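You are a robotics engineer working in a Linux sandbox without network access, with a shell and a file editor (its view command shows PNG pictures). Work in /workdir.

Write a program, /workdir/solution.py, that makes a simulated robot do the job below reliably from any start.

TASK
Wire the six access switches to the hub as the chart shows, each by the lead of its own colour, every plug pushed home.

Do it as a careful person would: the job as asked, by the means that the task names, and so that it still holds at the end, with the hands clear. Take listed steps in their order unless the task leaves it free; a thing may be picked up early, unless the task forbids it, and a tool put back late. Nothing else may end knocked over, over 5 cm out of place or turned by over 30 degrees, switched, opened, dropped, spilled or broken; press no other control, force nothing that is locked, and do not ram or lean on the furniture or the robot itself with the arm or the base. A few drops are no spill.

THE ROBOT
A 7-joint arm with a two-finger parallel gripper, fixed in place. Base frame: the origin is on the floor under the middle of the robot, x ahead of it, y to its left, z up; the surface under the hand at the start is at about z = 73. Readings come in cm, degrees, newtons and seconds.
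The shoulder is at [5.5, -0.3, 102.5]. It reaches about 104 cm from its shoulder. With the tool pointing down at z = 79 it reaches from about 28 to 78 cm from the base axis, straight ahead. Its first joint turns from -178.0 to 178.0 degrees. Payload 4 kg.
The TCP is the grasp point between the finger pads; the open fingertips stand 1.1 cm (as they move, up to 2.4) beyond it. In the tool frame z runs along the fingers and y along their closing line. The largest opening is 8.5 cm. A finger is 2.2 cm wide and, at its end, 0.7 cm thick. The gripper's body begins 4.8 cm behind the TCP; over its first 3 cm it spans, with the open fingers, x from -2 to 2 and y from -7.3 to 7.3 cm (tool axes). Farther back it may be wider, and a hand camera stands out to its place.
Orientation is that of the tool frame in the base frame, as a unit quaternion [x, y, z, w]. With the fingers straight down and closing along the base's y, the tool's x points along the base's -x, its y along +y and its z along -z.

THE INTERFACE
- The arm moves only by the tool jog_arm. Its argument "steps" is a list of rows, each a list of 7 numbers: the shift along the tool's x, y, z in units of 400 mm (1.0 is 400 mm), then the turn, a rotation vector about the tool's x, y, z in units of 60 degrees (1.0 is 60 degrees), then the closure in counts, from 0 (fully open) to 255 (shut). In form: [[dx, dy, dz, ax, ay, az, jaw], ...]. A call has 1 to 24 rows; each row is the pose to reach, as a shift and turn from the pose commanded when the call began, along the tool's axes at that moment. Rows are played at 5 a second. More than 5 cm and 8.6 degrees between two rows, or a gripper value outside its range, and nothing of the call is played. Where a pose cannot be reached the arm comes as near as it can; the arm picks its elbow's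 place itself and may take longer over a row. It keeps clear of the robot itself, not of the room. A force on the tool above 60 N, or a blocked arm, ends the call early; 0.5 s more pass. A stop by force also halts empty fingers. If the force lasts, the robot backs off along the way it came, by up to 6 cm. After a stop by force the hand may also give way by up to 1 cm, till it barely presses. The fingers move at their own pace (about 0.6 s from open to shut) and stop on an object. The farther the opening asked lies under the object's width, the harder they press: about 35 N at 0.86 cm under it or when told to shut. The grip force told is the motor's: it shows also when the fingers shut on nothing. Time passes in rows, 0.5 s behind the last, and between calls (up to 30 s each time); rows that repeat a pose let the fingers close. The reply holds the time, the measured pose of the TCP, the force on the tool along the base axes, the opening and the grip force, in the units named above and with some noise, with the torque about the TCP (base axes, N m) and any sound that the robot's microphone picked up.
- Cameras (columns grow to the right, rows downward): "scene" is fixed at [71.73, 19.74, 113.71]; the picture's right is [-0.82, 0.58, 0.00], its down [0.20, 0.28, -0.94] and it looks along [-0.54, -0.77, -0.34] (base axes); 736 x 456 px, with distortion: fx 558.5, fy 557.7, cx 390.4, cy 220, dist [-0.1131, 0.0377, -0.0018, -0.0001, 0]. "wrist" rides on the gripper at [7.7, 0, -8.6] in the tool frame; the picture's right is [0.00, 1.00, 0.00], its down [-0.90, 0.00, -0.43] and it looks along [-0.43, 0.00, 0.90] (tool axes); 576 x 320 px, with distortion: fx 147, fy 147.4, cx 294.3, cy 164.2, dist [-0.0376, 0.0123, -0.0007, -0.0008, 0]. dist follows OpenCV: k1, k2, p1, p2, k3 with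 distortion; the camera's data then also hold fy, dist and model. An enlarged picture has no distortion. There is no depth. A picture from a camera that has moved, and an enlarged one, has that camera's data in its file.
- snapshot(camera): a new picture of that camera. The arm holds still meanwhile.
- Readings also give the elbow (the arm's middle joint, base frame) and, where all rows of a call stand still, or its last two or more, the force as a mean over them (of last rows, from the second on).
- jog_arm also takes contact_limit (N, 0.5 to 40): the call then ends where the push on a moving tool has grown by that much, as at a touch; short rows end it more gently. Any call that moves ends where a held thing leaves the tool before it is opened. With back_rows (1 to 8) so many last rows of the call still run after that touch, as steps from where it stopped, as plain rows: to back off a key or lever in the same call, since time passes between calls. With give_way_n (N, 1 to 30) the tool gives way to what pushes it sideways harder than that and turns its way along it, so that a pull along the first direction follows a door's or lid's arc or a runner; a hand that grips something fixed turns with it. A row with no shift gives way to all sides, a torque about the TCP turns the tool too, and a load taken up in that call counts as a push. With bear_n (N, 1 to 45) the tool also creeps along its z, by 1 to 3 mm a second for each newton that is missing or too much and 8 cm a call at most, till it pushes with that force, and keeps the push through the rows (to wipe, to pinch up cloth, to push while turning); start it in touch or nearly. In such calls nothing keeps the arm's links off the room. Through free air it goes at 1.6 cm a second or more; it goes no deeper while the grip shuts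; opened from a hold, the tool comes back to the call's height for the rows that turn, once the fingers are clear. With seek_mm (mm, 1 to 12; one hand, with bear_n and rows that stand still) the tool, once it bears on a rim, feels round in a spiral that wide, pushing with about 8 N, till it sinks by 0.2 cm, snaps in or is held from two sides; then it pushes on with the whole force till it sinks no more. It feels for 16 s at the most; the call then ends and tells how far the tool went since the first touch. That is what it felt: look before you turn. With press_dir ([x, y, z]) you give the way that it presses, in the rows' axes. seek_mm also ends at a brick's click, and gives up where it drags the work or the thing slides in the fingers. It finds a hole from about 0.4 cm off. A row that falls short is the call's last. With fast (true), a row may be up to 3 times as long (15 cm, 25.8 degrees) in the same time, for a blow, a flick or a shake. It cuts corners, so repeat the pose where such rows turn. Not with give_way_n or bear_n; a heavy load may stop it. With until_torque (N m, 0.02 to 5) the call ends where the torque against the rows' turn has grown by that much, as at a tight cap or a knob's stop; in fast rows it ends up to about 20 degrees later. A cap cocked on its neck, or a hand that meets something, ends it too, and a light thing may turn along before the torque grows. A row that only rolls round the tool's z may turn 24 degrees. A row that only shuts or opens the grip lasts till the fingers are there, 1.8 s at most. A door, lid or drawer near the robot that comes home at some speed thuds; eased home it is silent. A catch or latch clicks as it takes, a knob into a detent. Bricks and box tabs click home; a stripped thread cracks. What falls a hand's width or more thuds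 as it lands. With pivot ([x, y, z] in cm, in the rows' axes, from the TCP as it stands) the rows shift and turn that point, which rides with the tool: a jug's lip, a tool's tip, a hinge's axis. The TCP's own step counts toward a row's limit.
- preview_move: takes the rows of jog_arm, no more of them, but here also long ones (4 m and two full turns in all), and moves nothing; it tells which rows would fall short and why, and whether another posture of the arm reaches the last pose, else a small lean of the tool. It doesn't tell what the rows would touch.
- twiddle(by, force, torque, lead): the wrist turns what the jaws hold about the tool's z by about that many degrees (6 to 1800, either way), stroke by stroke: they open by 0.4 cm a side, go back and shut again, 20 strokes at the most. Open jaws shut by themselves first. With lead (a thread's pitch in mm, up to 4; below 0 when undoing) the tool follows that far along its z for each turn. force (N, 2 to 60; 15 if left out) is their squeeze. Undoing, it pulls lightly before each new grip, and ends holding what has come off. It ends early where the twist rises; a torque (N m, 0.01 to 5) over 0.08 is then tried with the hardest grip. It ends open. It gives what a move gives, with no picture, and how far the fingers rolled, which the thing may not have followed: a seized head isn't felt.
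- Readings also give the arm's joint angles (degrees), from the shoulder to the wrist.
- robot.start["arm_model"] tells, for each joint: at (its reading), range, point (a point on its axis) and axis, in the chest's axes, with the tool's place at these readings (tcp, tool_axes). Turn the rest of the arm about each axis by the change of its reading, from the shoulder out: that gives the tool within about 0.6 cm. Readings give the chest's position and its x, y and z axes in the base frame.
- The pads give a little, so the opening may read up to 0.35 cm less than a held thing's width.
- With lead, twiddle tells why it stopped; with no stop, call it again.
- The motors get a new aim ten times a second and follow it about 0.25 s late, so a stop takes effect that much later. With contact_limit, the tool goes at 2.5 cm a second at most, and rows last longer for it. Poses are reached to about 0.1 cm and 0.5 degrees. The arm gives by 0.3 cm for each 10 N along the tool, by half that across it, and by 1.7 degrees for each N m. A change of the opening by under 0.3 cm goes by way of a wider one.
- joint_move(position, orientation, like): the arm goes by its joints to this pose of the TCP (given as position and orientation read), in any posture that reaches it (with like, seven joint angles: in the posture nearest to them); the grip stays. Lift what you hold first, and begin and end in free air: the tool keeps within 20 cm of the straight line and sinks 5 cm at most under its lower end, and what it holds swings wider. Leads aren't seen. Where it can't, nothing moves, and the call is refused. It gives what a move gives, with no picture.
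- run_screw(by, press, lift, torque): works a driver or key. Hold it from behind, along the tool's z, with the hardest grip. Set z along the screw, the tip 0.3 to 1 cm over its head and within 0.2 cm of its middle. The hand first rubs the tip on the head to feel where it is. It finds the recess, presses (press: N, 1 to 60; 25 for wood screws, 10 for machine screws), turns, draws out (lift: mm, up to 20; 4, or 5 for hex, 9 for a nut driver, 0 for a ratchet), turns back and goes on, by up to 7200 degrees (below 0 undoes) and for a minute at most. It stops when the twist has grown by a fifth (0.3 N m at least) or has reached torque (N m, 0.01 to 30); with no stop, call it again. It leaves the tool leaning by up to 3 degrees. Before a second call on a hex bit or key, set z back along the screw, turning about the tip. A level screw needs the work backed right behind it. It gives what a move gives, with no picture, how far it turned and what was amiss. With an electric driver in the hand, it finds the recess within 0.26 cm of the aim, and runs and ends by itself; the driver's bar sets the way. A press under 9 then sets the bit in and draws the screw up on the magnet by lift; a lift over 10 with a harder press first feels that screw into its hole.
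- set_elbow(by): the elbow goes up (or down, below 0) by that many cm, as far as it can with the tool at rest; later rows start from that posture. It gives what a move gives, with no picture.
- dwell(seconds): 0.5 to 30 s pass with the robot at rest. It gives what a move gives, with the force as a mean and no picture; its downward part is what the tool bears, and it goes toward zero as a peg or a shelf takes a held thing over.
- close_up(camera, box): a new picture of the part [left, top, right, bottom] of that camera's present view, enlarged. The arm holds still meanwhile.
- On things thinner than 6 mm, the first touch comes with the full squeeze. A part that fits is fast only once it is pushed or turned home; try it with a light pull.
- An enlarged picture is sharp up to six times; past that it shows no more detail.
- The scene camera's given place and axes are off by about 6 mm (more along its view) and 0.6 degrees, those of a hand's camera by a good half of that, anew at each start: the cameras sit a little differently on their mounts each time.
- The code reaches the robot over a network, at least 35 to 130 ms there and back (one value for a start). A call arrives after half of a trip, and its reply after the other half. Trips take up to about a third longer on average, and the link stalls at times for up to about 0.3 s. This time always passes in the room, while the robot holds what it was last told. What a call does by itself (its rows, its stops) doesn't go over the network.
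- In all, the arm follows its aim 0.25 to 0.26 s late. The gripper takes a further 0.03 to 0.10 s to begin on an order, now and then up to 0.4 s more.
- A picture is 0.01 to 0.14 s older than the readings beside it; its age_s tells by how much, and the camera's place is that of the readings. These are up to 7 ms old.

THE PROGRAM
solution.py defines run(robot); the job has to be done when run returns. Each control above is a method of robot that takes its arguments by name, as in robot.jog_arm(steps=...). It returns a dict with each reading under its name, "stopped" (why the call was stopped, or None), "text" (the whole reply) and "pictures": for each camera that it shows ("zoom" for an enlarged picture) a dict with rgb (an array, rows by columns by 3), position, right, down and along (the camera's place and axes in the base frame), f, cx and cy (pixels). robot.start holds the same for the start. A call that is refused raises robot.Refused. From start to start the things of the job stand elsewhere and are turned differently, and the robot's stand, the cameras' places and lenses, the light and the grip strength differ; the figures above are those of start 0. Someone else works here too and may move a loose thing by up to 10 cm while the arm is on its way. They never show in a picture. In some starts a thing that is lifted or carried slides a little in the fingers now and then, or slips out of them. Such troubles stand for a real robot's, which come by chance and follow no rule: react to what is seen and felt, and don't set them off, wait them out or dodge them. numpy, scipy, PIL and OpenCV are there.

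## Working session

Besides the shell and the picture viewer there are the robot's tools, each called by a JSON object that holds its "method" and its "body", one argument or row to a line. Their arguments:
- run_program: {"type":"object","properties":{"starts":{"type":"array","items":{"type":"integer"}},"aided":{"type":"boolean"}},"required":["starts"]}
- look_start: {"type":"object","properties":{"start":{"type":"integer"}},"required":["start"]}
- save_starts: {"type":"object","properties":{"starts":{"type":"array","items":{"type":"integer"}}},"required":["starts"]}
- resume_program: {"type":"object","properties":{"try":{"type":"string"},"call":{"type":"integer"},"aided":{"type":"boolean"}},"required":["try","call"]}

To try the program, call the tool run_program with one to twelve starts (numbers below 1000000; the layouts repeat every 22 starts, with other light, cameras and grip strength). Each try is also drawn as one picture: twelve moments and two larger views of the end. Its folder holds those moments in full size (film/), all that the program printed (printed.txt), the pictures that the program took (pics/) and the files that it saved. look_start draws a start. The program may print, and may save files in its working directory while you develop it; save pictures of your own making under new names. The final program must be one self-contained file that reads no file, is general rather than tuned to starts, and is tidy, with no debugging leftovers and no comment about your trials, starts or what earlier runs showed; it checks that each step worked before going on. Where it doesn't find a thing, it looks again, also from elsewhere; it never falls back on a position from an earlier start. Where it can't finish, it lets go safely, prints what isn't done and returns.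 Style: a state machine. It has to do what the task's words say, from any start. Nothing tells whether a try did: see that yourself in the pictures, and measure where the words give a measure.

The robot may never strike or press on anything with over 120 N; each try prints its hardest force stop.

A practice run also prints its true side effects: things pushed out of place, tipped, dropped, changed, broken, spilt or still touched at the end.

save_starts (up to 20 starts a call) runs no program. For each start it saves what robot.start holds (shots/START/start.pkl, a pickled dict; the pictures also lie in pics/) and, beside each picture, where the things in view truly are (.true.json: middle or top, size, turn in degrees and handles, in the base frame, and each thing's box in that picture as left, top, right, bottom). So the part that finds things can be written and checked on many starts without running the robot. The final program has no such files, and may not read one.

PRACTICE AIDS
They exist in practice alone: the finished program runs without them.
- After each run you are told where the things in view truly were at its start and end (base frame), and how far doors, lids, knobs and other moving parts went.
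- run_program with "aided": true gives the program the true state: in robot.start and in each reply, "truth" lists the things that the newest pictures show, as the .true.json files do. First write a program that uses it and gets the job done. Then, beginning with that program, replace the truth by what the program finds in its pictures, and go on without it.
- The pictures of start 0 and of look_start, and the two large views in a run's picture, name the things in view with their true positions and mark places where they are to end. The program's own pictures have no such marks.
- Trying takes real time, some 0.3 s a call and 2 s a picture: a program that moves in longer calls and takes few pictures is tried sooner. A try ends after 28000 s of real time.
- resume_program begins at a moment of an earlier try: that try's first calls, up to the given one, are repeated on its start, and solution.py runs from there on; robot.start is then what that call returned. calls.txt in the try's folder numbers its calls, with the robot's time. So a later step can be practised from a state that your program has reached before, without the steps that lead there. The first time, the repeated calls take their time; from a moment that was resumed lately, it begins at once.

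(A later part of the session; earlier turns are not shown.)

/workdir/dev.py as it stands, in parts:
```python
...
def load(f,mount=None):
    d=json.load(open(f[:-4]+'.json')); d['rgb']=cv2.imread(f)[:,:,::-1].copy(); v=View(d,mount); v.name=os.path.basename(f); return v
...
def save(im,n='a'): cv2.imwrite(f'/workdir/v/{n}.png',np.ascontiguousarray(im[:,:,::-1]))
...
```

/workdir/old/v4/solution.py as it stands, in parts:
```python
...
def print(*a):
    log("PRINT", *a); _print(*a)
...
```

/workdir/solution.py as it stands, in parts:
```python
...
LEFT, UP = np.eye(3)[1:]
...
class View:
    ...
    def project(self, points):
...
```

View /workdir/v/a.png

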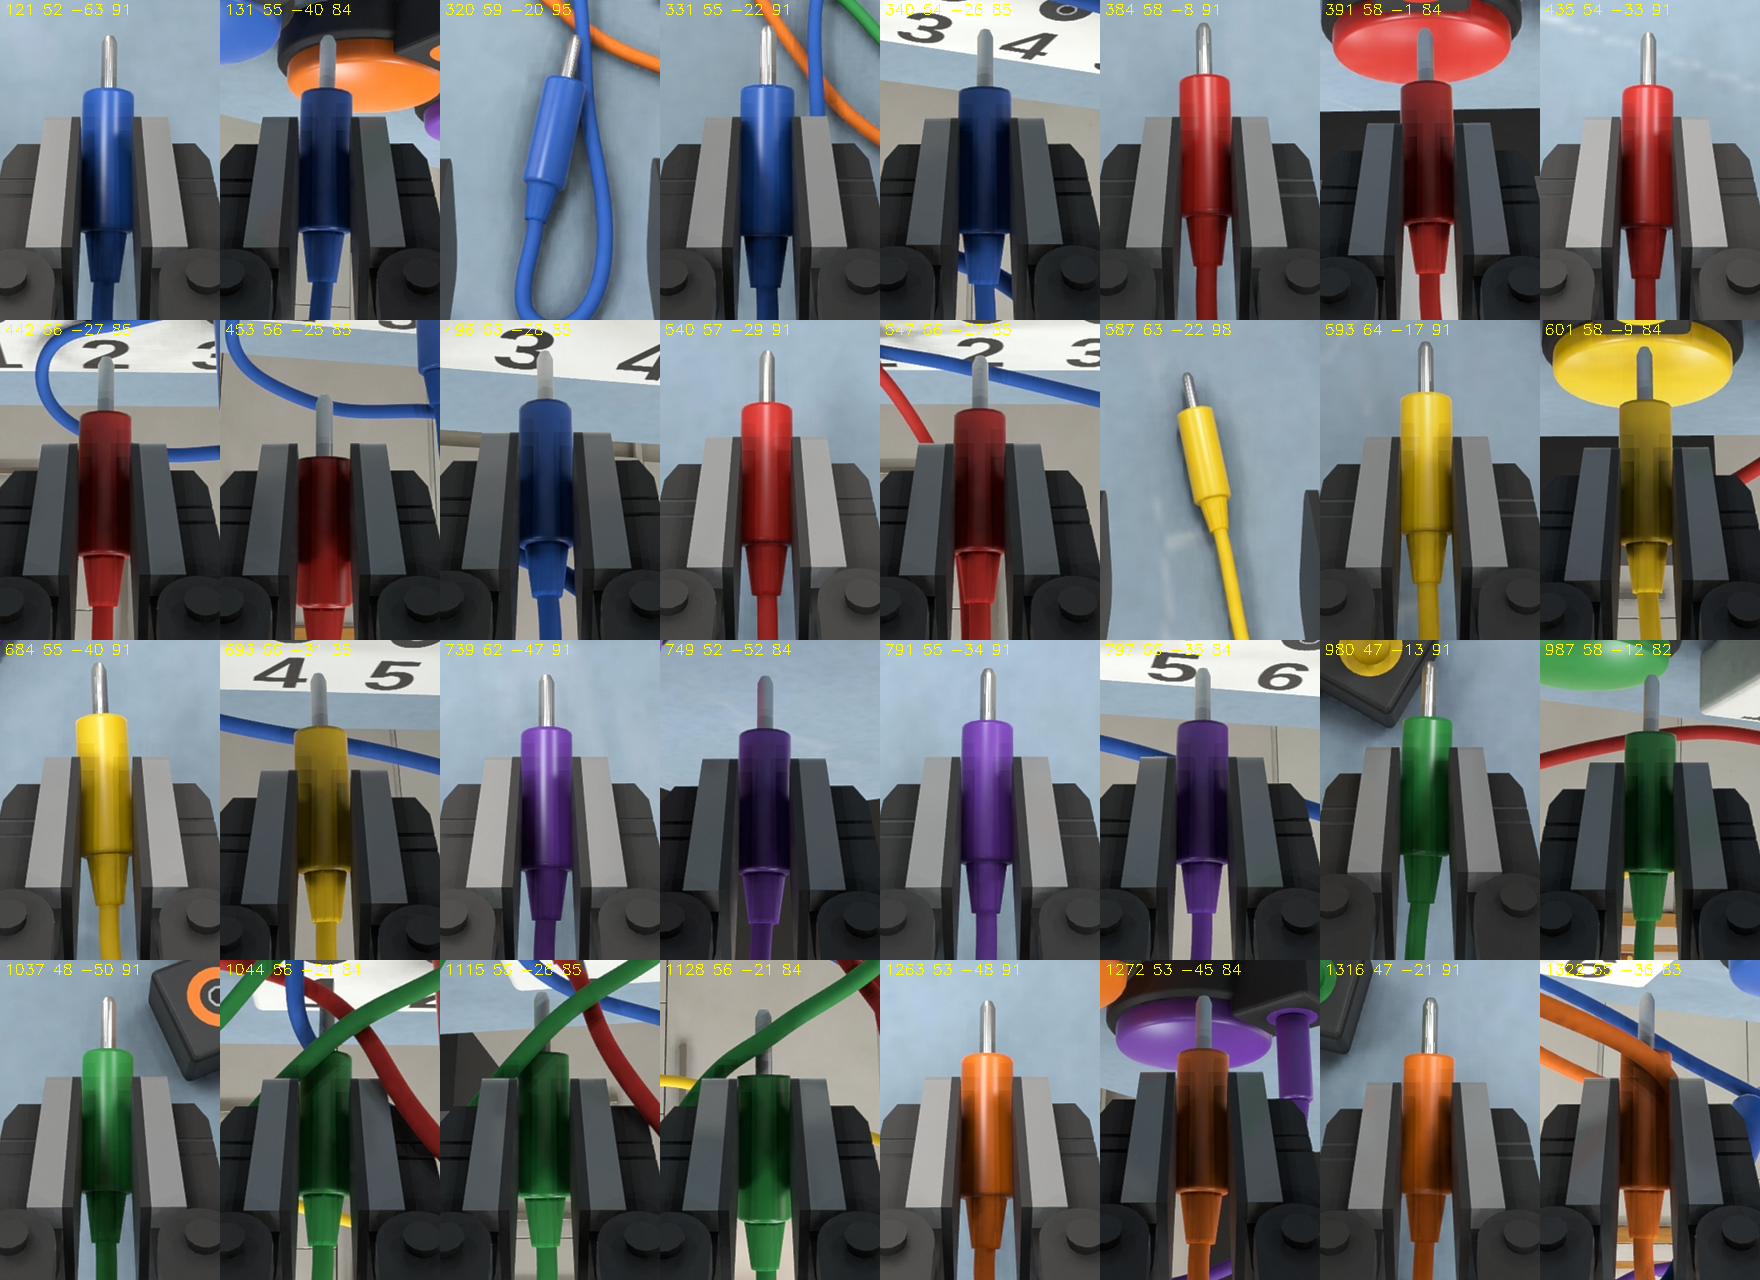

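```bash
cd /workdir; cat > t50.py <<'E'
from dev import *
# true end places of the blue and orange plugs (hub, switch) give the purple sockets by spacing
T={600:((35,-30.3),(35,-40.5),(37.5,-48),(37.5,-55.5)),601:((24.6,-46.2),(17.4,-53.4),(13.8,-60.4),(8.5,-65.8)),602:((13.9,-42.6),(6.7,-49.8),(3.2,-56.9),(-2.1,-62.2)),
604:((24.6,-39.1),(17.3,-46.3),(13.8,-53.4),(8.5,-58.7)),605:((31.6,-46.2),(24.4,-53.4),(20.9,-60.5),(15.6,-65.8)),606:((35,-25.3),(35,-35.5),(37.5,-43),(37.5,-50.5)),
607:((24.6,-46.2),(17.4,-53.4),(13.8,-60.5),(8.5,-65.8)),608:((13.9,-42.6),(6.8,-49.9),(3.2,-56.9),(-2.1,-62.2)),609:((21,-35.6),(13.8,-42.8),(10.3,-49.9),(5,-55.2)),
610:((35,-20.3),(35,-30.5),(37.5,-38),(37.5,-45.5)),611:((35,-15.3),(35,-25.5),(37.5,-33),(37.5,-40.5))}
out=[]
for s,t in T.items():
    t=np.array(t); fs=sorted(glob.glob(f'runs/050_start{s}/pics/*zoom.png'),key=lambda f:int(os.path.basename(f).split('_')[0]))[-45:]
    vs=[load(f) for f in fs]
    for name,p in (('hub5',np.r_[t[1]+(t[0]-t[1])/3,75.6]),('switch',np.r_[2*t[3]-t[2],75.0])):
        c=[v for v in vs if v.focal[0]>700 and np.linalg.norm(v.project(p+2*UP)-v.size/2)<45]
        if not c: print('none',s,name); continue
        im=c[-1].rgb[:,188:388].copy(); cv2.putText(im,f'{s} {name}',(4,16),0,.55,(255,255,0),2); out.append(im)
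while len(out)%8: out.append(out[0]*0)
save(np.vstack([np.hstack(out[i:i+8]) for i in range(0,len(out),8)]))
E
python3 t50.py; md5sum solution.py runs/050_start600/solution.py
```

```text
439d39add5d99bebf94fd08877d7f180  solution.py
439d39add5d99bebf94fd08877d7f180  runs/050_start600/solution.py
```

View /workdir/v/a.png

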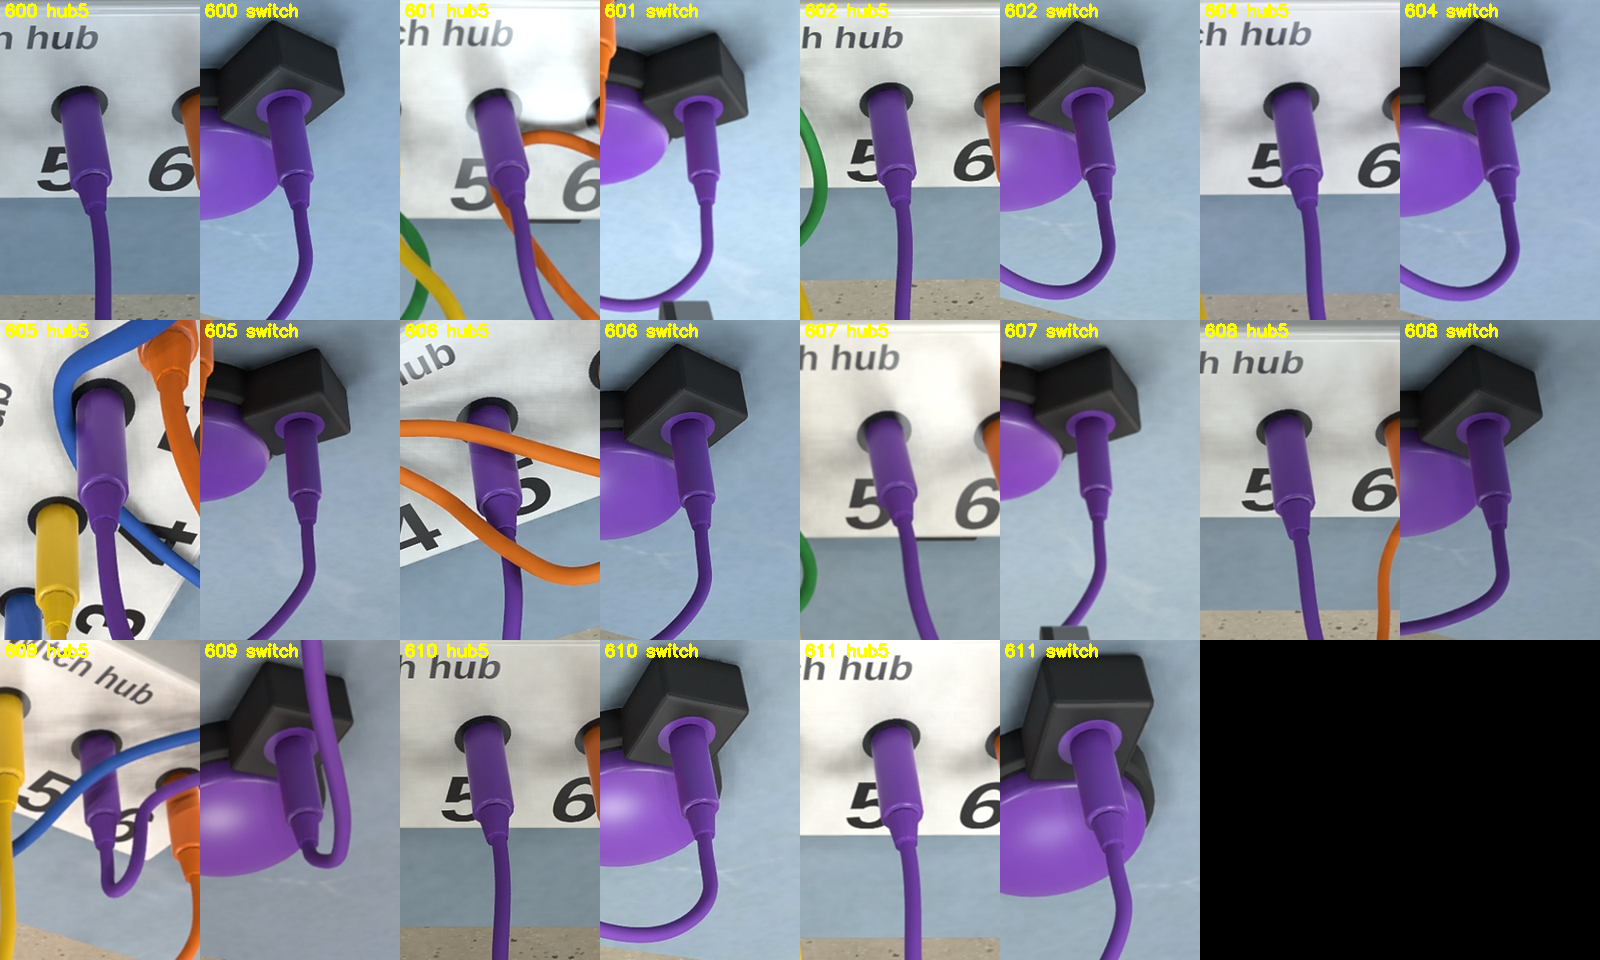

